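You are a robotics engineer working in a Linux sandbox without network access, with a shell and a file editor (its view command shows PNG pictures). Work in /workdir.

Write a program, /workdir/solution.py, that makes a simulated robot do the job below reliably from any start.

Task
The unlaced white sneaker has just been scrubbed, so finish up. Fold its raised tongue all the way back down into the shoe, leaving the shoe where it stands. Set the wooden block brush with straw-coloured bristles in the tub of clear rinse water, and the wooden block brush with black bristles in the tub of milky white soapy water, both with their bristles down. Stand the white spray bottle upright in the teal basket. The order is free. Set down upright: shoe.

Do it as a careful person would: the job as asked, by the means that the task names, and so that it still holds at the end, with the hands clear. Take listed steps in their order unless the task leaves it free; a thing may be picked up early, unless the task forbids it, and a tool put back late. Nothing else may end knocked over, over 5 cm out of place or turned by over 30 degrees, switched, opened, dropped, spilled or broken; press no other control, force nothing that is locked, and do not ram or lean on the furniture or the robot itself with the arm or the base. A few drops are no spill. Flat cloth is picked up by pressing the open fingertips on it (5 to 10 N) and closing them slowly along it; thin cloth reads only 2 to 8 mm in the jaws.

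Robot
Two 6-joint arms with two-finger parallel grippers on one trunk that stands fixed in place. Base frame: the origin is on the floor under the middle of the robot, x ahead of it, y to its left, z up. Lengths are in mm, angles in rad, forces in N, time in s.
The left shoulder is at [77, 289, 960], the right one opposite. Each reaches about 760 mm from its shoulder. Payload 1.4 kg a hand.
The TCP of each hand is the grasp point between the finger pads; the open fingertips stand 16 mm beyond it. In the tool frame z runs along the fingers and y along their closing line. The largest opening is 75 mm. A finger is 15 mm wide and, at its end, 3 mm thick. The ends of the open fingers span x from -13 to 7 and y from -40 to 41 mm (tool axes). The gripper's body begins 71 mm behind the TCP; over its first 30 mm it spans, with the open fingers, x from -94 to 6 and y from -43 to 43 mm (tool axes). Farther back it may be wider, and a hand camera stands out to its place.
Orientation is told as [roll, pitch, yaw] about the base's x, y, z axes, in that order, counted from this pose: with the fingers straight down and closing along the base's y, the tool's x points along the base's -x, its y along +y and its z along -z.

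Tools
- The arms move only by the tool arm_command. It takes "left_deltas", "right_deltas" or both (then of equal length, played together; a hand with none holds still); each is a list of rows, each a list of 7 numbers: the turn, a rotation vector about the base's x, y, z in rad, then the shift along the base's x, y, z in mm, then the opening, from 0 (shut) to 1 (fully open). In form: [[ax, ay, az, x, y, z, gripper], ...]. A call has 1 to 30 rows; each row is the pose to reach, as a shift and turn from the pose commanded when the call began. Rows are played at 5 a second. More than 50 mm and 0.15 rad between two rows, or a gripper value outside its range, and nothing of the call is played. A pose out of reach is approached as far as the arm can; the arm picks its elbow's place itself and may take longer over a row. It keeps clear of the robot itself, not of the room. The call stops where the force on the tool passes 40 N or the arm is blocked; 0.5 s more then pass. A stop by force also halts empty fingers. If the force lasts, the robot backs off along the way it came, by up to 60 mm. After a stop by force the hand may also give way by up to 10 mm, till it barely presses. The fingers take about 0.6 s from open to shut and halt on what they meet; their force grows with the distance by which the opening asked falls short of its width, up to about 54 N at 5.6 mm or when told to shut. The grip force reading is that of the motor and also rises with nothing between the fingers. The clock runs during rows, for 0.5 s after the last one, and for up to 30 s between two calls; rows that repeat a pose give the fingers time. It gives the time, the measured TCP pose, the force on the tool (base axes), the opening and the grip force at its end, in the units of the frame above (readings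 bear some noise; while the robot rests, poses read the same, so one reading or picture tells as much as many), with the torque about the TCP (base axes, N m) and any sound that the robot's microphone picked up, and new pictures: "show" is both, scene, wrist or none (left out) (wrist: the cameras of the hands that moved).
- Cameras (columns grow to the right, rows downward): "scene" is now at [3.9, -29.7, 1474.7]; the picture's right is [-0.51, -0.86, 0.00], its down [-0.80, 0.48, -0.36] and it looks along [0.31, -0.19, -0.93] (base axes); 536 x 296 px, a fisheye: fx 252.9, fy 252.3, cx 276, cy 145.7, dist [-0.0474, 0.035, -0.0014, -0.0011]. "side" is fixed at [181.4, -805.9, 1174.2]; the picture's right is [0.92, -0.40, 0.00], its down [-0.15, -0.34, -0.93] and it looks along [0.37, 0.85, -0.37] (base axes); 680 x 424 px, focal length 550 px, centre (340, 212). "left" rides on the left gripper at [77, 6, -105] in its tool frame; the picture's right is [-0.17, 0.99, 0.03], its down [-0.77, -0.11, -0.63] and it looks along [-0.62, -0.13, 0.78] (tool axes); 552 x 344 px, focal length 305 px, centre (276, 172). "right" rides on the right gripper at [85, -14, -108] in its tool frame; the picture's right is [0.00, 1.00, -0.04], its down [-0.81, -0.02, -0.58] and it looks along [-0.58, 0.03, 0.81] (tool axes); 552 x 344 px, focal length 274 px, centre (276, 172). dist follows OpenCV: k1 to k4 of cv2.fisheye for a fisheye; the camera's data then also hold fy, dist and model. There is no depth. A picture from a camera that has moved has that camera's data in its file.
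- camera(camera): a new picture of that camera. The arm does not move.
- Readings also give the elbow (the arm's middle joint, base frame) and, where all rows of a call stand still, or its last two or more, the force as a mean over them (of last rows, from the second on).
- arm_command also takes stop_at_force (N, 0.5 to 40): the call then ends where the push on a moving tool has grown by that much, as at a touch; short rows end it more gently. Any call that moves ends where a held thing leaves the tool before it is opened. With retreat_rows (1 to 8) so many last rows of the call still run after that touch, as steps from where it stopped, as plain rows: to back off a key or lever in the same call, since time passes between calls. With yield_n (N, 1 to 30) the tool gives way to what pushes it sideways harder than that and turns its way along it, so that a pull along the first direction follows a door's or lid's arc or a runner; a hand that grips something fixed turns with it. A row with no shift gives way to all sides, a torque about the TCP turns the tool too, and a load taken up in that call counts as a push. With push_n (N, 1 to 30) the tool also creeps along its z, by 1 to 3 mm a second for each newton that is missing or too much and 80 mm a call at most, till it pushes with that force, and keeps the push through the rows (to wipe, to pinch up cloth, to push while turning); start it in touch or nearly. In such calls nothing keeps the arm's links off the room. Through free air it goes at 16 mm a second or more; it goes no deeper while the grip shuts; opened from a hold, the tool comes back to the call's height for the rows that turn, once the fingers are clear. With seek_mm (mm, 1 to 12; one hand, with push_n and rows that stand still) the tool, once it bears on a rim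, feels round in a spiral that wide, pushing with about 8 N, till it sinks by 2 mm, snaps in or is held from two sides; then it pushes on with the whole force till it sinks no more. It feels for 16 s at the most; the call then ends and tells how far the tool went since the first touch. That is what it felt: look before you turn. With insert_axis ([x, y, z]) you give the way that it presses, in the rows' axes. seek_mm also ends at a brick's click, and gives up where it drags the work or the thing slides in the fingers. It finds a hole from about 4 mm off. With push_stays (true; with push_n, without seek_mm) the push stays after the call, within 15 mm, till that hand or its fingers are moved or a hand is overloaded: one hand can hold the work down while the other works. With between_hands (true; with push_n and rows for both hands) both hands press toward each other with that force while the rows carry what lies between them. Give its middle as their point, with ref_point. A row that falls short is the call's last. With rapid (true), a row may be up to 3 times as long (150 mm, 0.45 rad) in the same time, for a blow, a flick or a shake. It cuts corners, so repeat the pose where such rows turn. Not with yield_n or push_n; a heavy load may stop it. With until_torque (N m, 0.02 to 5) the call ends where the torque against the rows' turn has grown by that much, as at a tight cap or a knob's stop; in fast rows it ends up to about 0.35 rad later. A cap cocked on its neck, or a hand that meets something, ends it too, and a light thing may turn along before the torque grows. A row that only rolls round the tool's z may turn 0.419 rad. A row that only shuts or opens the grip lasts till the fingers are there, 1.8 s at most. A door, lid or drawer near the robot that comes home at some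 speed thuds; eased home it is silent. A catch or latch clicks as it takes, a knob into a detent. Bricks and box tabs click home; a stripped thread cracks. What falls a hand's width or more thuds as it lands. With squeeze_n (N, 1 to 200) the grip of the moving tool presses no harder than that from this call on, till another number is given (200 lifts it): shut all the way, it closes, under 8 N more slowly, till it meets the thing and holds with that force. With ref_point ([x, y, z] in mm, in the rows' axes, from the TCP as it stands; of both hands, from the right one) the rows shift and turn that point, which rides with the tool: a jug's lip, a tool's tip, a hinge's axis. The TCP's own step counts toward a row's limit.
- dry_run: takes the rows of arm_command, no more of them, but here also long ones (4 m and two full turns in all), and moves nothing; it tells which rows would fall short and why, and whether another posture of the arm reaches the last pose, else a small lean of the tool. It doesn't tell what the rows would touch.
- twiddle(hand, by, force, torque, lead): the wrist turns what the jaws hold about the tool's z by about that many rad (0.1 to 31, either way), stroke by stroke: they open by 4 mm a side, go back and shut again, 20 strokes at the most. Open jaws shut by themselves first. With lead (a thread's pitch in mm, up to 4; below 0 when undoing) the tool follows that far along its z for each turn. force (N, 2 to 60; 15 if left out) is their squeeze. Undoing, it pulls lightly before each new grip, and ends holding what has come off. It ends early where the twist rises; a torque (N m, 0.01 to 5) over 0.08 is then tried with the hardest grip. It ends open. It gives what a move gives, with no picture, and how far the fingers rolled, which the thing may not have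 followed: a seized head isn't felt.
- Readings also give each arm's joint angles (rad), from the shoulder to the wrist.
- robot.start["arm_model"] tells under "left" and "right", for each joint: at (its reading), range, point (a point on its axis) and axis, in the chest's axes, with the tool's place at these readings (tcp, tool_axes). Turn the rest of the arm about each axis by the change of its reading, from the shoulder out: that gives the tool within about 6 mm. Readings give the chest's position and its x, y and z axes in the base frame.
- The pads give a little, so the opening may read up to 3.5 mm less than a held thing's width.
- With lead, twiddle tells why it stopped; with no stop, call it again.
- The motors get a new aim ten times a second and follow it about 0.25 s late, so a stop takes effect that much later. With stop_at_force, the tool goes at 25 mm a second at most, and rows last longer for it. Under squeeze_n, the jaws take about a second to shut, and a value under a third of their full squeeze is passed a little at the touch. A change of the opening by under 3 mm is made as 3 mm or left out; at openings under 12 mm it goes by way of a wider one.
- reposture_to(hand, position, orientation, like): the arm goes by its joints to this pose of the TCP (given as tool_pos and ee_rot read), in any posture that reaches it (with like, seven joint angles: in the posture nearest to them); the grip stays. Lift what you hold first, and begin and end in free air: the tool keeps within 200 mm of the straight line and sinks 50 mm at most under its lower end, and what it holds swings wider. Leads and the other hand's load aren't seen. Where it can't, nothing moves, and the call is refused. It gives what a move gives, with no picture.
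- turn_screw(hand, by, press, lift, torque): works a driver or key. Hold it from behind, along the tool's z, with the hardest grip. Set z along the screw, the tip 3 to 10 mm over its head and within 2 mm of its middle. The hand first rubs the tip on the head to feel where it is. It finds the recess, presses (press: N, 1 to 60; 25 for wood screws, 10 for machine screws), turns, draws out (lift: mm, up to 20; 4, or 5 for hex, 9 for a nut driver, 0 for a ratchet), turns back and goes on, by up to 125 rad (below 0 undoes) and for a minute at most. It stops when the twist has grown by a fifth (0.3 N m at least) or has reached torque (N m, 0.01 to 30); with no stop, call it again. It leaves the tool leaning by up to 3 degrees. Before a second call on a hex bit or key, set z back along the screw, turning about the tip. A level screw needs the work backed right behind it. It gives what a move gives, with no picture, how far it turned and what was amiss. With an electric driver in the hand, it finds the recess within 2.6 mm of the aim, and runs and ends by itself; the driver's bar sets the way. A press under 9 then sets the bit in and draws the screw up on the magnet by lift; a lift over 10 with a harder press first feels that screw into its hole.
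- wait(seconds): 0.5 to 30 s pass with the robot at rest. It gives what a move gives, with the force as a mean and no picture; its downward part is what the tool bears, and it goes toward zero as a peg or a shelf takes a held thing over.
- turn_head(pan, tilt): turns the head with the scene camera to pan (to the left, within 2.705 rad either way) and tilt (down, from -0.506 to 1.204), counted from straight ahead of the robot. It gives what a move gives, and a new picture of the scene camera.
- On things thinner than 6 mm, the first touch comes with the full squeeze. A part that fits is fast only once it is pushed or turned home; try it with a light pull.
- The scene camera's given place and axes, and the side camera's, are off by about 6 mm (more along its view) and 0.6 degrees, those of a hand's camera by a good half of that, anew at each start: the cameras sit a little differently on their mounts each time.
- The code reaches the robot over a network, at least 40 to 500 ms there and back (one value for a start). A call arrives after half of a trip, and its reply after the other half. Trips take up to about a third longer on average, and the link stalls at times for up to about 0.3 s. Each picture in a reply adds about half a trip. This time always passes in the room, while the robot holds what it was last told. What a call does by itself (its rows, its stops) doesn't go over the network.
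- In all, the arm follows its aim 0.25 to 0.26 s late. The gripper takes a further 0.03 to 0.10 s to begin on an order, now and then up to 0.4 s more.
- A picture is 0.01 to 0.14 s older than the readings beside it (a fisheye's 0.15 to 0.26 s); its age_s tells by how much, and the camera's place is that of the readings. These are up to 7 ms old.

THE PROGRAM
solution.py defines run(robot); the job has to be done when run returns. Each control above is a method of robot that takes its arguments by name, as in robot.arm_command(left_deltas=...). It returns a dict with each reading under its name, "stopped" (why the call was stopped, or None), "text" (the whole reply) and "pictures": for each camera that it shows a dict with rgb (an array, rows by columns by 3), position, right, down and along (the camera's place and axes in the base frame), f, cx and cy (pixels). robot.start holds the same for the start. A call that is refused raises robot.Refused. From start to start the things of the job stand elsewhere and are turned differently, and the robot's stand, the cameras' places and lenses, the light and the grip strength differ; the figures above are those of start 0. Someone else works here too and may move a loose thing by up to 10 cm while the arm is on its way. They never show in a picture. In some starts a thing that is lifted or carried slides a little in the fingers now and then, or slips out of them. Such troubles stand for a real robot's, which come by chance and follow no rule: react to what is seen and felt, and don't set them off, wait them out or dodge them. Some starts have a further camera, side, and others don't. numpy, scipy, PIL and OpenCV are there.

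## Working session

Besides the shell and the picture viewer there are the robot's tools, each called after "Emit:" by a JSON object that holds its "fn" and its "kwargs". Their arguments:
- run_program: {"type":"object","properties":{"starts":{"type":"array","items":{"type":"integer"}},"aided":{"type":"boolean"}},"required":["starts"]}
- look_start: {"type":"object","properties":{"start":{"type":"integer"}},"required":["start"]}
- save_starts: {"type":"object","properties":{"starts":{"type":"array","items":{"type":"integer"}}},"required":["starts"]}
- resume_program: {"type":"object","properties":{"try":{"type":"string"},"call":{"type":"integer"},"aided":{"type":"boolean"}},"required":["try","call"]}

Start 0 reads:
clock: 0.0
left_tool_pos: [311.5, 115.3, 987.3]
left_ee_rot: [-0.007, 0.002, -0.004]
left_ft_force: [0.3, 0.0, 0.6]
left_torque: [0.0, -0.01, 0.01]
left_gripper_width: 74.9
left_grip_force: 0.0
left_joint angles: [0.555, 0.293, 0.0, 1.457, 1.388, 1.564, 0.552]
left_elbow: [141.9, 249.0, 1213.0]
right_tool_pos: [296.0, -148.5, 986.6]
right_ee_rot: [0.0, 0.012, 0.003]
right_ft_force: [-0.6, 0.3, -0.4]
right_torque: [-0.02, 0.02, 0.03]
right_gripper_width: 74.9
right_grip_force: 0.1
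right_joint angles: [0.494, 0.187, 0.0, 1.597, 1.368, 1.564, 0.489]
right_elbow: [120.9, -267.0, 1218.8]
chest position: [0.0, -0.1, 960.1]
chest axes: [[1.0, 0.0, 0.0], [0.0, 1.0, 0.0], [0.0, 0.0, 1.0]]
head pan, tilt: [-0.536, 1.201]
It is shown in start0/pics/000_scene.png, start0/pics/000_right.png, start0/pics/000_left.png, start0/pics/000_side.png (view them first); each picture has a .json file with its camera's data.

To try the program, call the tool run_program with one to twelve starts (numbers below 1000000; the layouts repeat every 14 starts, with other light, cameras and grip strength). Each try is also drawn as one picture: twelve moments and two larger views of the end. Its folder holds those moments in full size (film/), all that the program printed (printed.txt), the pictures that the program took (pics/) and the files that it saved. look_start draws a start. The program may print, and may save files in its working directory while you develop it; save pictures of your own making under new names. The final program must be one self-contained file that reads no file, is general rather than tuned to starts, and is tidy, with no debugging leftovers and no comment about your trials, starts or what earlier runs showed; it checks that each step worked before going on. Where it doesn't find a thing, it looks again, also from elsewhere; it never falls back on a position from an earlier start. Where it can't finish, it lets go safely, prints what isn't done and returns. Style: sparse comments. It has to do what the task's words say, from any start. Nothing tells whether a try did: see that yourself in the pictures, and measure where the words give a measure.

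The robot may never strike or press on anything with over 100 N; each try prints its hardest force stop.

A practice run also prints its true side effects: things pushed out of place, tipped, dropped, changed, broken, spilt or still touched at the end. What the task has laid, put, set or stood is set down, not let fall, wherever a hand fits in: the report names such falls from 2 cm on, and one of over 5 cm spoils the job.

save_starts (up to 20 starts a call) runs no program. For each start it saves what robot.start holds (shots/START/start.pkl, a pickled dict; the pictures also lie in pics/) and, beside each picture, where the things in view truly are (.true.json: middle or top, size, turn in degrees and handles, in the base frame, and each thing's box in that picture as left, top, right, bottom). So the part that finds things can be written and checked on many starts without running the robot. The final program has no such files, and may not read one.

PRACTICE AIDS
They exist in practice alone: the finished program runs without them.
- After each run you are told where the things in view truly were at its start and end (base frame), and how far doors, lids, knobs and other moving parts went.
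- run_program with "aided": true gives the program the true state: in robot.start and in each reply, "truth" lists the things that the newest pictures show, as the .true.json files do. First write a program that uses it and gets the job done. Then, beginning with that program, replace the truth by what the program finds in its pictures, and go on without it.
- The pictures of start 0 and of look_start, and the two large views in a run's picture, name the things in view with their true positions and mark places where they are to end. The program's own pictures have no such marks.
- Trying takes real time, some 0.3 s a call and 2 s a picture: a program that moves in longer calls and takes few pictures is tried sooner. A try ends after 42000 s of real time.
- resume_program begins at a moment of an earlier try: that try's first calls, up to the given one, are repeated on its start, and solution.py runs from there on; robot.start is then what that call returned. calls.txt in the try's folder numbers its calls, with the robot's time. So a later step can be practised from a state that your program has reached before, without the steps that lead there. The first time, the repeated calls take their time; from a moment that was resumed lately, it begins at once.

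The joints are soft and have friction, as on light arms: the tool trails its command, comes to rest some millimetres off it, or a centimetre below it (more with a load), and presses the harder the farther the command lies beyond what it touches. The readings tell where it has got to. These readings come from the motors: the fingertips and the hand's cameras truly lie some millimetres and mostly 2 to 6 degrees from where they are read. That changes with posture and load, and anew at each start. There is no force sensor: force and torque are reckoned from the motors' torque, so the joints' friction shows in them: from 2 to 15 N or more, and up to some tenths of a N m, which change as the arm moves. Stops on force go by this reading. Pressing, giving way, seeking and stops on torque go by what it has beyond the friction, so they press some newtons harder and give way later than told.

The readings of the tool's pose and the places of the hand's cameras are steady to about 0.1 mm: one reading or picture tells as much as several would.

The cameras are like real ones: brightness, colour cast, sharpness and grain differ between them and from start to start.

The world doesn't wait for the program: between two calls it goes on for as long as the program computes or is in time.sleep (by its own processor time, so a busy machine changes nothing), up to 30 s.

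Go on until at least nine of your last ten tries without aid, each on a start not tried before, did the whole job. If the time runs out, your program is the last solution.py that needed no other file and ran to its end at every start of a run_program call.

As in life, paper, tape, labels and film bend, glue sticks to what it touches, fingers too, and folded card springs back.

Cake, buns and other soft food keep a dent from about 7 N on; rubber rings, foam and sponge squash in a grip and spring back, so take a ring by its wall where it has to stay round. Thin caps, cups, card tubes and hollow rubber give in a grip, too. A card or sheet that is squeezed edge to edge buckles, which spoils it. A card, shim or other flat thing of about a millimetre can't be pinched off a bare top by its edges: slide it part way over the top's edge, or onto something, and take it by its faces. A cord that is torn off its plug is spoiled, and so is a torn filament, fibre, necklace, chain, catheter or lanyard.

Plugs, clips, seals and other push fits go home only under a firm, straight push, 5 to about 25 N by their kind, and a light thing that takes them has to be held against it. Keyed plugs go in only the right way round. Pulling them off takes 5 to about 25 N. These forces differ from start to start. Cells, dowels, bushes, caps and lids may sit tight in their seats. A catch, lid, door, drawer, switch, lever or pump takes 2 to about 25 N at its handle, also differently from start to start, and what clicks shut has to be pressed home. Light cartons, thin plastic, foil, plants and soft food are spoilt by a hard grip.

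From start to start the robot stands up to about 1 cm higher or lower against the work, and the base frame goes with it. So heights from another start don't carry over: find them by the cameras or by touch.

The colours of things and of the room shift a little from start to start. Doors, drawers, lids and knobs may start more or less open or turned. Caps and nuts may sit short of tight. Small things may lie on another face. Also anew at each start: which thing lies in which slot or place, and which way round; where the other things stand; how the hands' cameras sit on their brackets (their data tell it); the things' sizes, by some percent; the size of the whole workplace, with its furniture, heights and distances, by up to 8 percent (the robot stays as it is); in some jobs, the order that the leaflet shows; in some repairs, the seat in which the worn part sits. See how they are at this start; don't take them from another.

```bash
cd /workdir; ls -laR . | head -50; cat start0/pics/*.json; nproc; free -g; python3 -c "import cv2, numpy, scipy; print(cv2.__version__, numpy.__version__, scipy.__version__)"; pip list 2>/dev/null
```

```text
.:
total 16
drwxr-xr-x  4 agent agent 4096 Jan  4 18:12 .
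drwxr-xr-x 22 root  root  4096 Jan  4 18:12 ..
drwxr-xr-x  2 agent agent 4096 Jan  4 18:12 pics
drwxr-xr-x  3 agent agent 4096 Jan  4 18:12 start0

./pics:
total 8
drwxr-xr-x 2 agent agent 4096 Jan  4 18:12 .
drwxr-xr-x 4 agent agent 4096 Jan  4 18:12 ..

./start0:
total 12
drwxr-xr-x 3 agent agent 4096 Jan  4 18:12 .
drwxr-xr-x 4 agent agent 4096 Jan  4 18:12 ..
drwxr-xr-x 2 agent agent 4096 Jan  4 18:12 pics

./start0/pics:
total 1284
drwxr-xr-x 2 agent agent   4096 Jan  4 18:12 .
drwxr-xr-x 3 agent agent   4096 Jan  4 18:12 ..
-rw-r--r-- 1 agent agent    196 Jan  1  1970 000_left.json
-rw-r--r-- 1 agent agent 314724 Jan  1  1970 000_left.png
-rw-r--r-- 1 agent agent    197 Jan  1  1970 000_right.json
-rw-r--r-- 1 agent agent 276479 Jan  1  1970 000_right.png
-rw-r--r-- 1 agent agent    271 Jan  1  1970 000_scene.json
-rw-r--r-- 1 agent agent 235043 Jan  1  1970 000_scene.png
-rw-r--r-- 1 agent agent    196 Jan  1  1970 000_side.json
-rw-r--r-- 1 agent agent 456795 Jan  1  1970 000_side.png
{"position": [234.1, 122.6, 1092.4], "right": [0.1745, 0.9839, -0.038], "down": [0.768, -0.1119, 0.6305], "along": [0.6162, -0.1392, -0.7752], "f": 305.0, "cx": 276.0, "cy": 172.0, "age_s": 0.019}{"position": [211.8, -163.0, 1095.0], "right": [0.0006, 0.9995, 0.0334], "down": [0.8207, -0.0196, 0.5711], "along": [0.5714, 0.0271, -0.8202], "f": 273.7, "cx": 276.0, "cy": 172.0, "age_s": 0.037}{"position": [3.9, -29.7, 1474.7], "right": [-0.5111, -0.8595, 0.0], "down": [-0.8011, 0.4763, -0.3624], "along": [0.3115, -0.1852, -0.932], "f": 252.9, "cx": 276.0, "cy": 145.7, "fy": 252.3, "dist": [-0.0474, 0.035, -0.0014, -0.0011], "model": "fisheye", "age_s": 0.174}{"position": [181.4, -805.9, 1174.2], "right": [0.9178, -0.3969, 0.0], "down": [-0.1473, -0.3405, -0.9286], "along": [0.3686, 0.8523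, -0.371], "f": 550.1, "cx": 340.0, "cy": 212.0, "age_s": 0.088}2
               total        used        free      shared  buff/cache   available
Mem:               3           0           3           0           0           3
Swap:              0           0           0
4.12.0 2.3.5 1.16.1
```

View /workdir/start0/pics/000_scene.png

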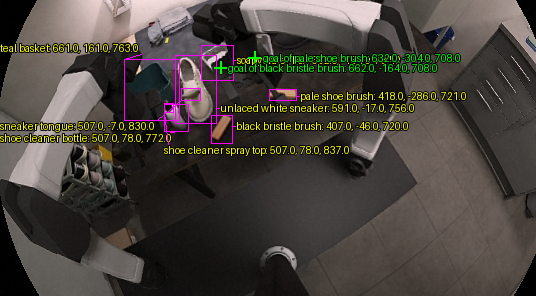

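View /workdir/start0/pics/000_right.png

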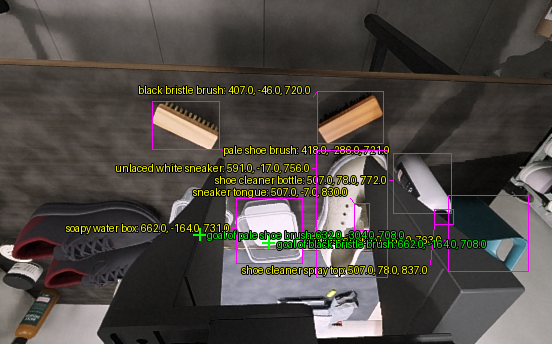

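View /workdir/start0/pics/000_left.png

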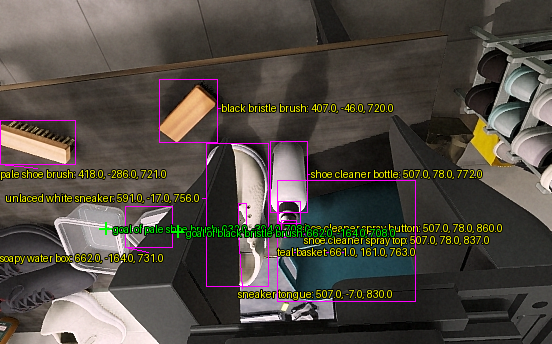

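View /workdir/start0/pics/000_side.png

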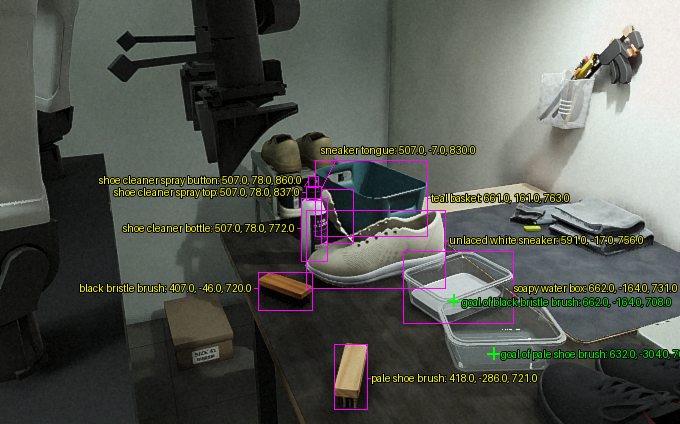

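Emit:
{"fn": "save_starts", "kwargs": {"starts": [0,1,2,3,4,5,6,7,8,9,10,11,12,13,14,15,16,17,18,19]}}

```text
shots/0: start.pkl, pics/000_scene.true.json, pics/000_right.true.json, pics/000_left.true.json, pics/000_side.true.json
shots/1: start.pkl, pics/000_scene.true.json, pics/000_right.true.json, pics/000_left.true.json, pics/000_side.true.json
shots/2: start.pkl, pics/000_scene.true.json, pics/000_right.true.json, pics/000_left.true.json, pics/000_side.true.json
shots/3: start.pkl, pics/000_scene.true.json, pics/000_right.true.json, pics/000_left.true.json, pics/000_side.true.json
shots/4: start.pkl, pics/000_scene.true.json, pics/000_right.true.json, pics/000_left.true.json, pics/000_side.true.json
shots/5: start.pkl, pics/000_scene.true.json, pics/000_right.true.json, pics/000_left.true.json, pics/000_side.true.json
shots/6: start.pkl, pics/000_scene.true.json, pics/000_right.true.json, pics/000_left.true.json, pics/000_side.true.json
shots/7: start.pkl, pics/000_scene.true.json, pics/000_right.true.json, pics/000_left.true.json, pics/000_side.true.json
shots/8: start.pkl, pics/000_scene.true.json, pics/000_right.true.json, pics/000_left.true.json, pics/000_side.true.json
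shots/9: start.pkl, pics/000_scene.true.json, pics/000_right.true.json, pics/000_left.true.json, pics/000_side.true.json
shots/10: start.pkl, pics/000_scene.true.json, pics/000_right.true.json, pics/000_left.true.json, pics/000_side.true.json
shots/11: start.pkl, pics/000_scene.true.json, pics/000_right.true.json, pics/000_left.true.json, pics/000_side.true.json
shots/12: start.pkl, pics/000_scene.true.json, pics/000_right.true.json, pics/000_left.true.json, pics/000_side.true.json
shots/13: start.pkl, pics/000_scene.true.json, pics/000_right.true.json, pics/000_left.true.json, pics/000_side.true.json
shots/14: start.pkl, pics/000_scene.true.json, pics/000_right.true.json, pics/000_left.true.json, pics/000_side.true.json
shots/15: start.pkl, pics/000_scene.true.json, pics/000_right.true.json, pics/000_left.true.json, pics/000_side.true.json
shots/16: start.pkl, pics/000_scene.true.json, pics/000_right.true.json, pics/000_left.true.json, pics/000_side.true.json
shots/17: start.pkl, pics/000_scene.true.json, pics/000_right.true.json, pics/000_left.true.json, pics/000_side.true.json
shots/18: start.pkl, pics/000_scene.true.json, pics/000_right.true.json, pics/000_left.true.json, pics/000_side.true.json
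shots/19: start.pkl, pics/000_scene.true.json, pics/000_right.true.json, pics/000_left.true.json, pics/000_side.true.json
```

```bash
cd /workdir; ls shots/0 shots/0/pics; cat shots/0/pics/000_side.true.json; echo; python3 -c "
import pickle
s=pickle.load(open('shots/0/start.pkl','rb'))
for k,v in s.items():
    if k=='pictures':
        for c,p in v.items():
            print(c,{a:(b if a!='rgb' else b.shape) for a,b in p.items()})
    else: print(k,':',v)
"
```

```text
shots/0:
pics
start.pkl

shots/0/pics:
000_left.json
000_left.png
000_left.true.json
000_right.json
000_right.png
000_right.true.json
000_scene.json
000_scene.png
000_scene.true.json
000_side.json
000_side.png
000_side.true.json
{"time_s": 0.0, "things": [{"name": "sneaker tongue", "centre": [507.0, -7.0, 830.0], "handles": [[481.0, -4.0, 859.0]], "moves": "turns", "axis": [-0.12, -0.99, 0.0], "pivot": [541.0, -11.0, 773.0], "now": 96.9, "shut_open": [0.0, 115.0], "box": [321, 189, 353, 243]}, {"name": "pale shoe brush", "centre": [418.0, -286.0, 721.0], "size": [92.0, 30.0, 32.0], "yaw": -123.0, "tilt": 0, "foot_top_z": [705.0, 737.0], "box": [334, 344, 367, 409]}, {"name": "rinse box", "top": [632.0, -304.0, 708.0], "size": [58.0, 90.0], "yaw": -111.0}, {"name": "black bristle brush", "centre": [407.0, -46.0, 720.0], "size": [89.0, 32.0, 31.0], "yaw": -56.0, "tilt": 0, "foot_top_z": [705.0, 735.0], "box": [258, 272, 312, 310]}, {"name": "suds box", "top": [662.0, -164.0, 708.0], "size": [65.0, 93.0], "yaw": -81.0}, {"name": "shoe cleaner bottle", "centre": [507.0, 78.0, 772.0], "size": [48.0, 48.0, 134.0], "yaw": 17.0, "tilt": 0, "foot_top_z": [705.0, 839.0], "box": [301, 198, 327, 261]}, {"name": "shoe cleaner spray button", "centre": [507.0, 78.0, 860.0], "handles": [[507.0, 78.0, 866.0]], "moves":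 "slides", "axis": [0.0, 0.0, -1.0], "now": -0.0, "shut_open": [0.0, 5.0], "box": [308, 176, 318, 187]}, {"name": "shoe cleaner spray top", "centre": [507.0, 78.0, 837.0], "size": [26.0, 26.0, 21.0], "yaw": 17.0, "tilt": 0, "foot_top_z": [827.0, 848.0], "box": [306, 186, 321, 200]}, {"name": "unlaced white sneaker", "centre": [591.0, -17.0, 756.0], "size": [262.0, 101.0, 102.0], "yaw": 173.0, "tilt": 0, "foot_top_z": [705.0, 807.0], "box": [306, 210, 445, 288]}, {"name": "teal basket", "centre": [661.0, 161.0, 763.0], "size": [223.0, 153.0, 116.0], "yaw": -78.0, "tilt": 0, "foot_top_z": [705.0, 821.0], "box": [315, 160, 427, 236]}, {"name": "soapy water box", "centre": [662.0, -164.0, 731.0], "size": [106.0, 153.0, 53.0], "yaw": -81.0, "tilt": 0, "foot_top_z": [705.0, 757.0], "box": [403, 251, 513, 323]}]}
stopped : None
text : clock: 0.0
left_tool_pos: [311.5, 115.3, 987.3]
left_ee_rot: [-0.007, 0.002, -0.004]
left_ft_force: [0.3, 0.0, 0.6]
left_torque: [0.0, -0.01, 0.01]
left_gripper_width: 74.9
left_grip_force: 0.0
left_joint angles: [0.555, 0.293, 0.0, 1.457, 1.388, 1.564, 0.552]
left_elbow: [141.9, 249.0, 1213.0]
right_tool_pos: [296.0, -148.5, 986.6]
right_ee_rot: [0.0, 0.012, 0.003]
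right_ft_force: [-0.6, 0.3, -0.4]
right_torque: [-0.02, 0.02, 0.03]
right_gripper_width: 74.9
right_grip_force: 0.1
right_joint angles: [0.494, 0.187, 0.0, 1.597, 1.368, 1.564, 0.489]
right_elbow: [120.9, -267.0, 1218.8]
chest position: [0.0, -0.1, 960.1]
chest axes: [[1.0, 0.0, 0.0], [0.0, 1.0, 0.0], [0.0, 0.0, 1.0]]
head pan, tilt: [-0.536, 1.201]
clock : 0.0
left_tool_pos : [311.5, 115.3, 987.3]
left_ee_rot : [-0.007, 0.002, -0.004]
left_ft_force : [0.3, 0.0, 0.6]
left_torque : [0.0, -0.01, 0.01]
left_gripper_width : 74.9
left_grip_force : 0.0
left_joint angles : [0.555, 0.293, 0.0, 1.457, 1.388, 1.564, 0.552]
left_elbow : [141.9, 249.0, 1213.0]
right_tool_pos : [296.0, -148.5, 986.6]
right_ee_rot : [0.0, 0.012, 0.003]
right_ft_force : [-0.6, 0.3, -0.4]
right_torque : [-0.02, 0.02, 0.03]
right_gripper_width : 74.9
right_grip_force : 0.1
right_joint angles : [0.494, 0.187, 0.0, 1.597, 1.368, 1.564, 0.489]
right_elbow : [120.9, -267.0, 1218.8]
chest position : [0.0, -0.1, 960.1]
chest axes : [[1.0, 0.0, 0.0], [0.0, 1.0, 0.0], [0.0, 0.0, 1.0]]
head pan, tilt : [-0.536, 1.201]
scene {'position': array([   3.9,  -29.7, 1474.7]), 'right': array([-0.5111, -0.8595,  0.    ]), 'down': array([-0.8011,  0.4763, -0.3624]), 'along': array([ 0.3115, -0.1852, -0.932 ]), 'f': 252.9, 'cx': 276.0, 'cy': 145.7, 'fy': 252.3, 'dist': array([-0.0474,  0.035 , -0.0014, -0.0011]), 'model': 'fisheye', 'age_s': 0.174, 'rgb': (296, 536, 3)}
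right {'position': array([ 211.8, -163. , 1095. ]), 'right': array([6.000e-04, 9.995e-01, 3.340e-02]), 'down': array([ 0.8207, -0.0196,  0.5711]), 'along': array([ 0.5714,  0.0271, -0.8202]), 'f': 273.7, 'cx': 276.0, 'cy': 172.0, 'age_s': 0.037, 'rgb': (344, 552, 3)}
left {'position': array([ 234.1,  122.6, 1092.4]), 'right': array([ 0.1745,  0.9839, -0.038 ]), 'down': array([ 0.768 , -0.1119,  0.6305]), 'along': array([ 0.6162, -0.1392, -0.7752]), 'f': 305.0, 'cx': 276.0, 'cy': 172.0, 'age_s': 0.019, 'rgb': (344, 552, 3)}
side {'position': array([ 181.4, -805.9, 1174.2]), 'right': array([ 0.9178, -0.3969,  0.    ]), 'down': array([-0.1473, -0.3405, -0.9286]), 'along': array([ 0.3686,  0.8523, -0.371 ]), 'f': 550.1, 'cx': 340.0, 'cy': 212.0, 'age_s': 0.088, 'rgb': (424, 680, 3)}
arm_model : {'left': {'at': [0.55554, 0.29391, 0.0, 1.45805, 1.38754, 1.56347, 0.55205], 'range': [[-2.58309, 3.01942], [-1.53589, 2.05949], [0.0, 0.0], [0.03491, 3.05433], [-1.53589, 1.53589], [0.03491, 3.10669], [-2.05949, 2.05949]], 'point': [[60.0, 300.0, -40.9], [77.0, 289.4, 0.0], [77.0, 289.4, 0.0], [141.9, 249.1, 252.7], [355.9, 116.3, 267.6], [389.6, 95.4, 193.7], [355.9, 116.0, 158.3]], 'axis': [[0.0, 0.0, -1.0], [0.5274, 0.8496, 0.0], [0.0, 0.0, 0.0], [0.5274, 0.8496, 0.0], [0.5274, 0.8496, 0.0], [0.8496, -0.5274, 0.0022], [0.002, 0.0074, 1.0]], 'slides': [False, False, False, False, False, False, False], 'tcp': [311.7, 115.2, 27.4], 'tool_axes': [[-1.0, 0.0036, 0.002], [0.0036, 1.0, -0.0074], [-0.002, -0.0074, -1.0]]}, 'right': {'at': [0.49323, 0.18658, 0.0, 1.59715, 1.36921, 1.56469, 0.48887], 'range': [[-2.58309, 3.01942], [-1.53589, 2.05949], [0.0, 0.0], [0.03491, 3.05433], [-1.53589, 1.53589], [0.03491, 3.10669], [-2.05949, 2.05949]], 'point': [[60.0, -300.0, -40.9], [77.6, -290.5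, 0.0], [77.6, -290.5, 0.0], [120.7, -267.3, 259.4], [342.8, -148.0, 266.3], [376.9, -129.7, 191.8], [341.7, -148.4, 157.0]], 'axis': [[0.0, 0.0, 1.0], [-0.4734, 0.8808, 0.0], [0.0, 0.0, 0.0], [-0.4734, 0.8808, 0.0], [-0.4734, 0.8808, 0.0], [-0.8808, -0.4734, 0.0113], [-0.0129, 0.0001, -0.9999]], 'slides': [False, False, False, False, False, False, False], 'tcp': [296.0, -148.6, 26.6], 'tool_axes': [[-0.9999, -0.0042, 0.0129], [-0.0042, 1.0, 0.0001], [-0.0129, 0.0001, -0.9999]]}}
```

```bash
cd /workdir; mkdir -p dev; cat > dev/tab.py <<'E'
import json,glob,pickle,sys
import numpy as np
def truth(n):
    d={}
    for f in glob.glob(f'/workdir/shots/{n}/pics/*.true.json'):
        for t in json.load(open(f))['things']: d[t['name']]=t
    return d
if __name__=='__main__':
  for n in range(20):
    s=pickle.load(open(f'shots/{n}/start.pkl','rb'))
    print('==',n,list(s['pictures']),s['left_tool_pos'],s['right_tool_pos'],s['head pan, tilt'],s['chest position'])
    for k,t in sorted(truth(n).items()):
        t={a:b for a,b in t.items() if a not in('name','box','shut_open','moves')}
        print('   ',k,t)
E
python3 dev/tab.py | sed 's/\.0\b//g' | head -130
```

```text
== 0 ['scene', 'right', 'left', 'side'] [311.5, 115.3, 987.3] [296, -148.5, 986.6] [-0.536, 1.201] [0, -0.1, 960.1]
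    black bristle brush {'centre': [407, -46, 720], 'size': [89, 32, 31], 'yaw': -56, 'tilt': 0, 'foot_top_z': [705, 735]}
    pale shoe brush {'centre': [418, -286, 721], 'size': [92, 30, 32], 'yaw': -123, 'tilt': 0, 'foot_top_z': [705, 737]}
    rinse box {'top': [632, -304, 708], 'size': [58, 90], 'yaw': -111}
    shoe cleaner bottle {'centre': [507, 78, 772], 'size': [48, 48, 134], 'yaw': 17, 'tilt': 0, 'foot_top_z': [705, 839]}
    shoe cleaner spray button {'centre': [507, 78, 860], 'handles': [[507, 78, 866]], 'axis': [0, 0, -1], 'now': -0}
    shoe cleaner spray top {'centre': [507, 78, 837], 'size': [26, 26, 21], 'yaw': 17, 'tilt': 0, 'foot_top_z': [827, 848]}
    sneaker tongue {'centre': [507, -7, 830], 'handles': [[481, -4, 859]], 'axis': [-0.12, -0.99, 0], 'pivot': [541, -11, 773], 'now': 96.9}
    soapy water box {'centre': [662, -164, 731], 'size': [106, 153, 53], 'yaw': -81, 'tilt': 0, 'foot_top_z': [705, 757]}
    suds box {'top': [662, -164, 708], 'size': [65, 93], 'yaw': -81}
    teal basket {'centre': [661, 161, 763], 'size': [223, 153, 116], 'yaw': -78, 'tilt': 0, 'foot_top_z': [705, 821]}
    unlaced white sneaker {'centre': [591, -17, 756], 'size': [262, 101, 102], 'yaw': 173, 'tilt': 0, 'foot_top_z': [705, 807]}
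== 1 ['scene', 'right', 'left', 'side'] [302.7, 140.6, 1016] [295.6, -154.3, 1006.1] [0.471, 1.201] [0, -0.1, 960]
    black bristle brush {'centre': [448, -78, 702], 'size': [94, 34, 32], 'yaw': -168, 'tilt': 0, 'foot_top_z': [686, 718]}
    pale shoe brush {'centre': [463, -235, 702], 'size': [89, 29, 31], 'yaw': 155, 'tilt': 0, 'foot_top_z': [686, 718]}
    rinse box {'top': [666, -242, 690], 'size': [56, 87], 'yaw': -90}
    shoe cleaner bottle {'centre': [429, 95, 751], 'size': [46, 46, 130], 'yaw': 10, 'tilt': 0, 'foot_top_z': [686, 816]}
    shoe cleaner spray button {'centre': [429, 95, 836], 'handles': [[429, 95, 842]], 'axis': [0, 0, -1], 'now': -0}
    shoe cleaner spray top {'centre': [429, 95, 814], 'size': [26, 25, 20], 'yaw': 10, 'tilt': 0, 'foot_top_z': [804, 825]}
    sneaker tongue {'centre': [510, 26, 797], 'handles': [[479, 18, 817]], 'axis': [0.27, -0.96, 0], 'pivot': [555, 39, 752], 'now': 112.6}
    suds box {'top': [651, -104, 690], 'size': [68, 98], 'yaw': -88}
    unlaced white sneaker {'centre': [602, 52, 736], 'size': [254, 98, 99], 'yaw': -165, 'tilt': 0, 'foot_top_z': [686, 785]}
== 2 ['scene', 'right', 'left', 'side'] [497.8, 300.6, 886.6] [397, -302.5, 884.1] [-0.339, 1.201] [-0.2, -0.1, 959.9]
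    black bristle brush {'centre': [465, -196, 799], 'size': [111, 40, 38], 'yaw': 72, 'tilt': 0, 'foot_top_z': [780, 818]}
    black trainer {'centre': [726, -534, 836], 'size': [285, 110, 113], 'yaw': 98, 'tilt': 0, 'foot_top_z': [780, 893]}
    pale shoe brush {'centre': [514, -273, 800], 'size': [114, 37, 40], 'yaw': -154, 'tilt': 0, 'foot_top_z': [780, 820]}
    rinse box {'top': [707, -296, 784], 'size': [72, 111], 'yaw': -85}
    rinse water box {'centre': [707, -296, 815], 'size': [121, 187, 70], 'yaw': -85, 'tilt': 0, 'foot_top_z': [780, 850]}
    shoe cleaner bottle {'centre': [398, 243, 854], 'size': [53, 53, 149], 'yaw': 9, 'tilt': 0, 'foot_top_z': [780, 929]}
    shoe cleaner spray button {'centre': [398, 243, 952], 'handles': [[398, 243, 959]], 'axis': [0, 0, -1], 'now': -0}
    shoe cleaner spray top {'centre': [398, 243, 927], 'size': [29, 29, 23], 'yaw': 9, 'tilt': 0, 'foot_top_z': [915, 938]}
    sneaker tongue {'centre': [497, -19, 916], 'handles': [[467, -24, 947]], 'axis': [0.19, -0.98, 0], 'pivot': [538, -11, 855], 'now': 100.4}
    soapy water box {'centre': [697, -138, 813], 'size': [132, 190, 65], 'yaw': -91, 'tilt': 0, 'foot_top_z': [780, 845]}
    suds box {'top': [697, -138, 784], 'size': [80, 116], 'yaw': -91}
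    teal basket {'centre': [661, 218, 846], 'size': [243, 169, 131], 'yaw': 95, 'tilt': 0, 'foot_top_z': [780, 911]}
    unlaced white sneaker {'centre': [593, 0, 836], 'size': [291, 112, 113], 'yaw': -169, 'tilt': 0, 'foot_top_z': [780, 893]}
== 3 ['scene', 'right', 'left', 'side'] [397.2, 297.4, 885.6] [397.2, -302.9, 884.1] [0.134, 0.836] [0.1, -0, 960]
    basket {'top': [597, 217, 780], 'size': [203, 120], 'yaw': -10}
    black bristle brush {'centre': [340, -223, 793], 'size': [101, 37, 35], 'yaw': -148, 'tilt': 0, 'foot_top_z': [776, 810]}
    black trainer {'centre': [651, -567, 832], 'size': [283, 109, 112], 'yaw': 86, 'tilt': 0, 'foot_top_z': [776, 888]}
    pale shoe brush {'centre': [329, -333, 794], 'size': [104, 34, 37], 'yaw': -23, 'tilt': 0, 'foot_top_z': [776, 813]}
    rinse box {'top': [548, -170, 780], 'size': [66, 101], 'yaw': -87}
    rinse water box {'centre': [548, -170, 808], 'size': [110, 170, 64], 'yaw': -87, 'tilt': 0, 'foot_top_z': [776, 840]}
    shoe cleaner bottle {'centre': [335, 133, 850], 'size': [52, 52, 148], 'yaw': 92, 'tilt': 0, 'foot_top_z': [776, 924]}
    shoe cleaner spray button {'centre': [335, 133, 947], 'handles': [[335, 133, 954]], 'axis': [0, 0, -1], 'now': -0}
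    shoe cleaner spray top {'centre': [335, 133, 922], 'size': [29, 29, 23], 'yaw': 92, 'tilt': 0, 'foot_top_z': [910, 933]}
    sneaker tongue {'centre': [414, -30, 911], 'handles': [[384, -37, 942]], 'axis': [0.24, -0.97, 0], 'pivot': [454, -20, 851], 'now': 100.4}
    soapy water box {'centre': [538, -330, 806], 'size': [120, 173, 60], 'yaw': 75, 'tilt': 0, 'foot_top_z': [776, 835]}
    suds box {'top': [538, -330, 780], 'size': [73, 105], 'yaw': 75}
    teal basket {'centre': [597, 217, 841], 'size': [248, 165, 130], 'yaw': -10, 'tilt': 0, 'foot_top_z': [776, 906]}
    unlaced white sneaker {'centre': [508, -6, 832], 'size': [289, 111, 112], 'yaw': -166, 'tilt': 0, 'foot_top_z': [776, 888]}
== 4 ['scene', 'right', 'left', 'side'] [343.4, 191.8, 964.2] [266.6, -59.8, 965.5] [-0.147, 0.801] [-0.1, 0.1, 959.9]
    black bristle brush {'centre': [526, -92, 703], 'size': [87, 32, 30], 'yaw': -2, 'tilt': 0, 'foot_top_z': [688, 718]}
    pale shoe brush {'centre': [500, -203, 705], 'size': [94, 30, 33], 'yaw': -89, 'tilt': 0, 'foot_top_z': [688, 721]}
    rinse box {'top': [678, -138, 692], 'size': [59, 91], 'yaw': -67}
    shoe cleaner bottle {'centre': [443, 300, 754], 'size': [46, 46, 130], 'yaw': 146, 'tilt': 0, 'foot_top_z': [688, 819]}
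    shoe cleaner spray button {'centre': [443, 300, 839], 'handles': [[443, 300, 845]], 'axis': [0, 0, -1], 'now': -0}
    shoe cleaner spray top {'centre': [443, 300, 817], 'size': [26, 25, 20], 'yaw': 146, 'tilt': 0, 'foot_top_z': [807, 827]}
    sneaker tongue {'centre': [489, 113, 799], 'handles': [[456, 112, 819]], 'axis': [0.03, -1, 0], 'pivot': [535, 114, 755], 'now': 112.8}
    suds box {'top': [685, -7, 692], 'size': [63, 91], 'yaw': -84}
    teal basket {'centre': [628, 304, 745], 'size': [216, 146, 114], 'yaw': -88, 'tilt': 0, 'foot_top_z': [688, 802]}
    unlaced white sneaker {'centre': [585, 115, 738], 'size': [255, 98, 99], 'yaw': -179, 'tilt': 0, 'foot_top_z': [688, 787]}
== 5 ['scene', 'right', 'left', 'side'] [320.5, 95.6, 975.2] [361.6, -230, 953.6] [-0.552, 1.169] [0, 0, 959.9]
    basket {'top': [541, 204, 683], 'size': [177, 109], 'yaw': 85}
    black bristle brush {'centre': [429, -135, 694], 'size': [86, 31, 29], 'yaw': -7, 'tilt': 0, 'foot_top_z': [679, 709]}
    black trainer {'centre': [621, -455, 728], 'size': [245, 94, 97], 'yaw': 102, 'tilt': 0, 'foot_top_z': [679, 776]}
    pale shoe brush {'centre': [452, -252, 695], 'size': [88, 28, 31], 'yaw': 13, 'tilt': 0, 'foot_top_z': [679, 710]}
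    rinse box {'top': [580, -112, 683], 'size': [55, 85], 'yaw': -56}
    rinse water box {'centre': [580, -112, 706], 'size': [93, 143, 54], 'yaw': -56, 'tilt': 0, 'foot_top_z': [679, 733]}
    shoe cleaner bottle {'centre': [337, 37, 743], 'size': [46, 46, 128], 'yaw': 101, 'tilt': 0, 'foot_top_z': [679, 808]}
    shoe cleaner spray button {'centre': [337, 37, 827], 'handles': [[337, 37, 834]], 'axis': [0, 0, -1], 'now': -0}
    shoe cleaner spray top {'centre': [337, 37, 806], 'size': [25, 25, 20], 'yaw': 101, 'tilt': 0, 'foot_top_z': [796, 816]}
    sneaker tongue {'centre': [449, 24, 801], 'handles': [[426, 24, 831]], 'axis': [0.01, -1, 0], 'pivot': [476, 24, 744], 'now': 92.3}
    soapy water box {'centre': [597, -261, 705], 'size': [102, 147, 51], 'yaw': 89, 'tilt': 0, 'foot_top_z': [679, 730]}
    suds box {'top': [597, -261, 683], 'size': [62, 90], 'yaw': 89}
    teal basket {'centre': [541, 204, 736], 'size': [216, 149, 113], 'yaw': 85, 'tilt': 0, 'foot_top_z': [679, 792]}
    unlaced white sneaker {'centre': [525, 25, 728], 'size': [251, 97, 97], 'yaw': -179, 'tilt': 0, 'foot_top_z': [679, 777]}
== 6 ['scene', 'right', 'left', 'side'] [304.8, 128.6, 985.8] [336.1, -204.7, 960.2] [-0.236, 0.796] [-0.1, -0, 960]
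    black bristle brush {'centre': [444, -129, 701], 'size': [97, 35, 33], 'yaw': 24, 'tilt': 0, 'foot_top_z': [685, 718]}
    pale shoe brush {'centre': [512, -282, 701], 'size': [92, 30, 33], 'yaw': 149, 'tilt': 0, 'foot_top_z': [685, 717]}
    rinse box {'top': [670, -89, 688], 'size': [58, 90], 'yaw': -73}
    rinse water box {'centre': [670, -89, 713], 'size': [98, 151, 56], 'yaw': -73, 'tilt': 0, 'foot_top_z': [685, 741]}
    shoe cleaner bottle {'centre': [424, 117, 749], 'size': [46, 46, 129], 'yaw': -28, 'tilt': 0, 'foot_top_z': [685, 814]}
    shoe cleaner spray button {'centre': [424, 117, 834], 'handles': [[424, 117, 840]], 'axis': [0, 0, -1], 'now': -0}
    shoe cleaner spray top {'centre': [424, 117, 812], 'size': [25, 25, 20], 'yaw': -28, 'tilt': 0, 'foot_top_z': [802, 822]}
    sneaker tongue {'centre': [546, 3, 806], 'handles': [[528, -14, 834]], 'axis': [0.68, -0.73, 0], 'pivot': [569, 24, 750], 'now': 96}
    soapy water box {'centre': [667, -224, 713], 'size': [116, 167, 58], 'yaw': -89, 'tilt': 0, 'foot_top_z': [685, 742]}
    suds box {'top': [667, -224, 688], 'size': [71, 102], 'yaw': -89}
    teal basket {'centre': [518, 242, 740], 'size': [212, 142, 110], 'yaw': 176, 'tilt': 0, 'foot_top_z': [685, 795]}
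    unlaced white sneaker {'centre': [605, 58, 734], 'size': [253, 97, 98], 'yaw': -137, 'tilt': 0, 'foot_top_z': [685, 783]}
== 7 ['scene', 'right', 'left', 'side'] [397.9, 297.4, 885] [393.7, -303, 884.3] [-0.066, 1.201] [-0.1, -0, 960]
    black bristle brush {'centre': [353, -65, 793], 'size': [109, 40, 38], 'yaw': 93, 'tilt': 0, 'foot_top_z': [774, 812]}
    black trainer {'centre': [808, -371, 830], 'size': [281, 108, 111], 'yaw': 97, 'tilt': 0, 'foot_top_z': [774, 886]}
    pale shoe brush {'centre': [436, -289, 794], 'size': [113, 36, 40], 'yaw': 46, 'tilt': 0, 'foot_top_z': [774, 814]}
    rinse box {'top': [668, -174, 779], 'size': [71, 110], 'yaw': -90}
    rinse water box {'centre': [668, -174, 809], 'size': [119, 185, 69], 'yaw': -90, 'tilt': 0, 'foot_top_z': [774, 843]}
    shoe cleaner bottle {'centre': [309, 400, 848], 'size': [52, 52, 147], 'yaw': 127, 'tilt': 0, 'foot_top_z': [774, 921]}
    shoe cleaner spray button {'centre': [309, 400, 944], 'handles': [[309, 400, 951]], 'axis': [0, 0, -1], 'now': -0}
    shoe cleaner spray top {'centre': [309, 400, 920], 'size': [29, 29, 23], 'yaw': 127, 'tilt': 0, 'foot_top_z': [908, 931]}
    sneaker tongue {'centre': [452, 132, 911], 'handles': [[423, 131, 943]], 'axis': [0.04, -1, 0], 'pivot': [490, 133, 849], 'now': 97.4}
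    soapy water box {'centre': [636, -9, 807], 'size': [130, 188, 65], 'yaw': -71, 'tilt': 0, 'foot_top_z': [774, 839]}
    suds box {'top': [636, -9, 779], 'size': [79, 114], 'yaw': -71}
    teal basket {'centre': [574, 357, 838], 'size': [248, 168, 127], 'yaw': -63, 'tilt': 0, 'foot_top_z': [774, 901]}
    unlaced white sneaker {'centre': [546, 136, 830], 'size': [288, 111, 112], 'yaw': -178, 'tilt': 0, 'foot_top_z': [774, 886]}
== 8 ['scene', 'right', 'left', 'side'] [399.3, 298.2, 886.7] [397.5, -299, 884.1] [0.424, 0.803] [0, -0.2, 959.9]
    black bristle brush {'centre': [283, -93, 788], 'size': [102, 37, 35], 'yaw': -13, 'tilt': 0, 'foot_top_z': [770, 805]}
    black trainer {'centre': [640, -518, 825], 'size': [277, 107, 110], 'yaw': 85, 'tilt': 0, 'foot_top_z': [770, 880]}
    pale shoe brush {'centre': [400, -294, 790], 'size': [112, 36, 40], 'yaw': 121, 'tilt': 0, 'foot_top_z': [770, 810]}
    rinse box {'top': [505, -133, 775], 'size': [71, 109], 'yaw': -86}
    rinse water box {'centre': [505, -133, 805], 'size': [119, 184, 69], 'yaw': -86, 'tilt': 0, 'foot_top_z': [770, 839]}
    shoe cleaner bottle {'centre': [350, 267, 843], 'size': [51, 51, 145], 'yaw': -114, 'tilt': 0, 'foot_top_z': [770, 915]}
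    shoe cleaner spray button {'centre': [350, 267, 938], 'handles': [[350, 267, 945]], 'axis': [0, 0, -1], 'now': -0}
    shoe cleaner spray top {'centre': [350, 267, 913], 'size': [29, 28, 23], 'yaw': -114, 'tilt': 0, 'foot_top_z': [902, 925]}
    sneaker tongue {'centre': [393, 29, 903], 'handles': [[363, 32, 933]], 'axis': [-0.09, -1, 0], 'pivot': [433, 25, 844], 'now': 100.4}
    soapy water box {'centre': [552, -303, 800], 'size': [122, 175, 60], 'yaw': -99, 'tilt': 0, 'foot_top_z': [770, 831]}
    suds box {'top': [552, -303, 774], 'size': [74, 107], 'yaw': -99}
    teal basket {'centre': [533, 234, 836], 'size': [251, 167, 131], 'yaw': 97, 'tilt': 0, 'foot_top_z': [770, 901]}
    unlaced white sneaker {'centre': [488, 20, 825], 'size': [283, 109, 110], 'yaw': 175, 'tilt': 0, 'foot_top_z': [770, 881]}
== 9 ['scene', 'right', 'left', 'side'] [397.3, 302.4, 886.4] [396.7, -299.3, 884] [0.51, 1.121] [0, 0.1, 959.8]
    basket {'top': [586, 272, 769], 'size': [200, 115], 'yaw': 16}
    black bristle brush {'centre': [402, -46, 783], 'size': [108, 39, 37], 'yaw': 8, 'tilt': 0, 'foot_top_z': [765, 802]}
    black trainer {'centre': [745, -470, 820], 'size': [279, 107, 110], 'yaw': 91, 'tilt': 0, 'foot_top_z': [765, 875]}
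    pale shoe brush {'centre': [383, -231, 784], 'size': [112, 36, 39], 'yaw': 3, 'tilt': 0, 'foot_top_z': [765, 804]}
    rinse box {'top': [623, -254, 769], 'size': [70, 109], 'yaw': -78}
    rinse water box {'centre': [623, -254, 799], 'size': [118, 183, 68], 'yaw': -78, 'tilt': 0, 'foot_top_z': [765, 833]}
    shoe cleaner bottle {'centre': [387, 297, 838], 'size': [52, 52, 146], 'yaw': -105, 'tilt': 0, 'foot_top_z': [765, 910]}
    shoe cleaner spray button {'centre': [387, 297, 933], 'handles': [[387, 297, 940]], 'axis': [0, 0, -1], 'now': -0}
    shoe cleaner spray top {'centre': [387, 297, 909], 'size': [29, 29, 23], 'yaw': -105, 'tilt': 0, 'foot_top_z': [897, 920]}
    sneaker tongue {'centre': [454, 55, 902], 'handles': [[426, 56, 935]], 'axis': [-0.03, -1, 0], 'pivot': [488, 54, 839], 'now': 94.9}
    soapy water box {'centre': [622, -98, 797], 'size': [129, 186, 64], 'yaw': 82, 'tilt': 0, 'foot_top_z': [765, 829]}Traceback (most recent call last):
  File "/workdir/dev/tab.py", line 14, in <module>
    print('   ',k,t)
    ~~~~~^^^^^^^^^^^
BrokenPipeError: [Errno 32] Broken pipe
```

```bash
cd /workdir; python3 -c "
import cv2,numpy as np
for cam in ['side','scene']:
  for part in range(2):
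    ims=[cv2.imread(f'shots/{n}/pics/000_{cam}.png') for n in range(part*9,part*9+9)]
    ims=[cv2.resize(i,(ims[0].shape[1],ims[0].shape[0])) for i in ims]
    cv2.imwrite(f'dev/m_{cam}{part}.png',np.vstack([np.hstack(ims[i*3:i*3+3]) for i in range(3)]))
"
```

```text
(no output)
```

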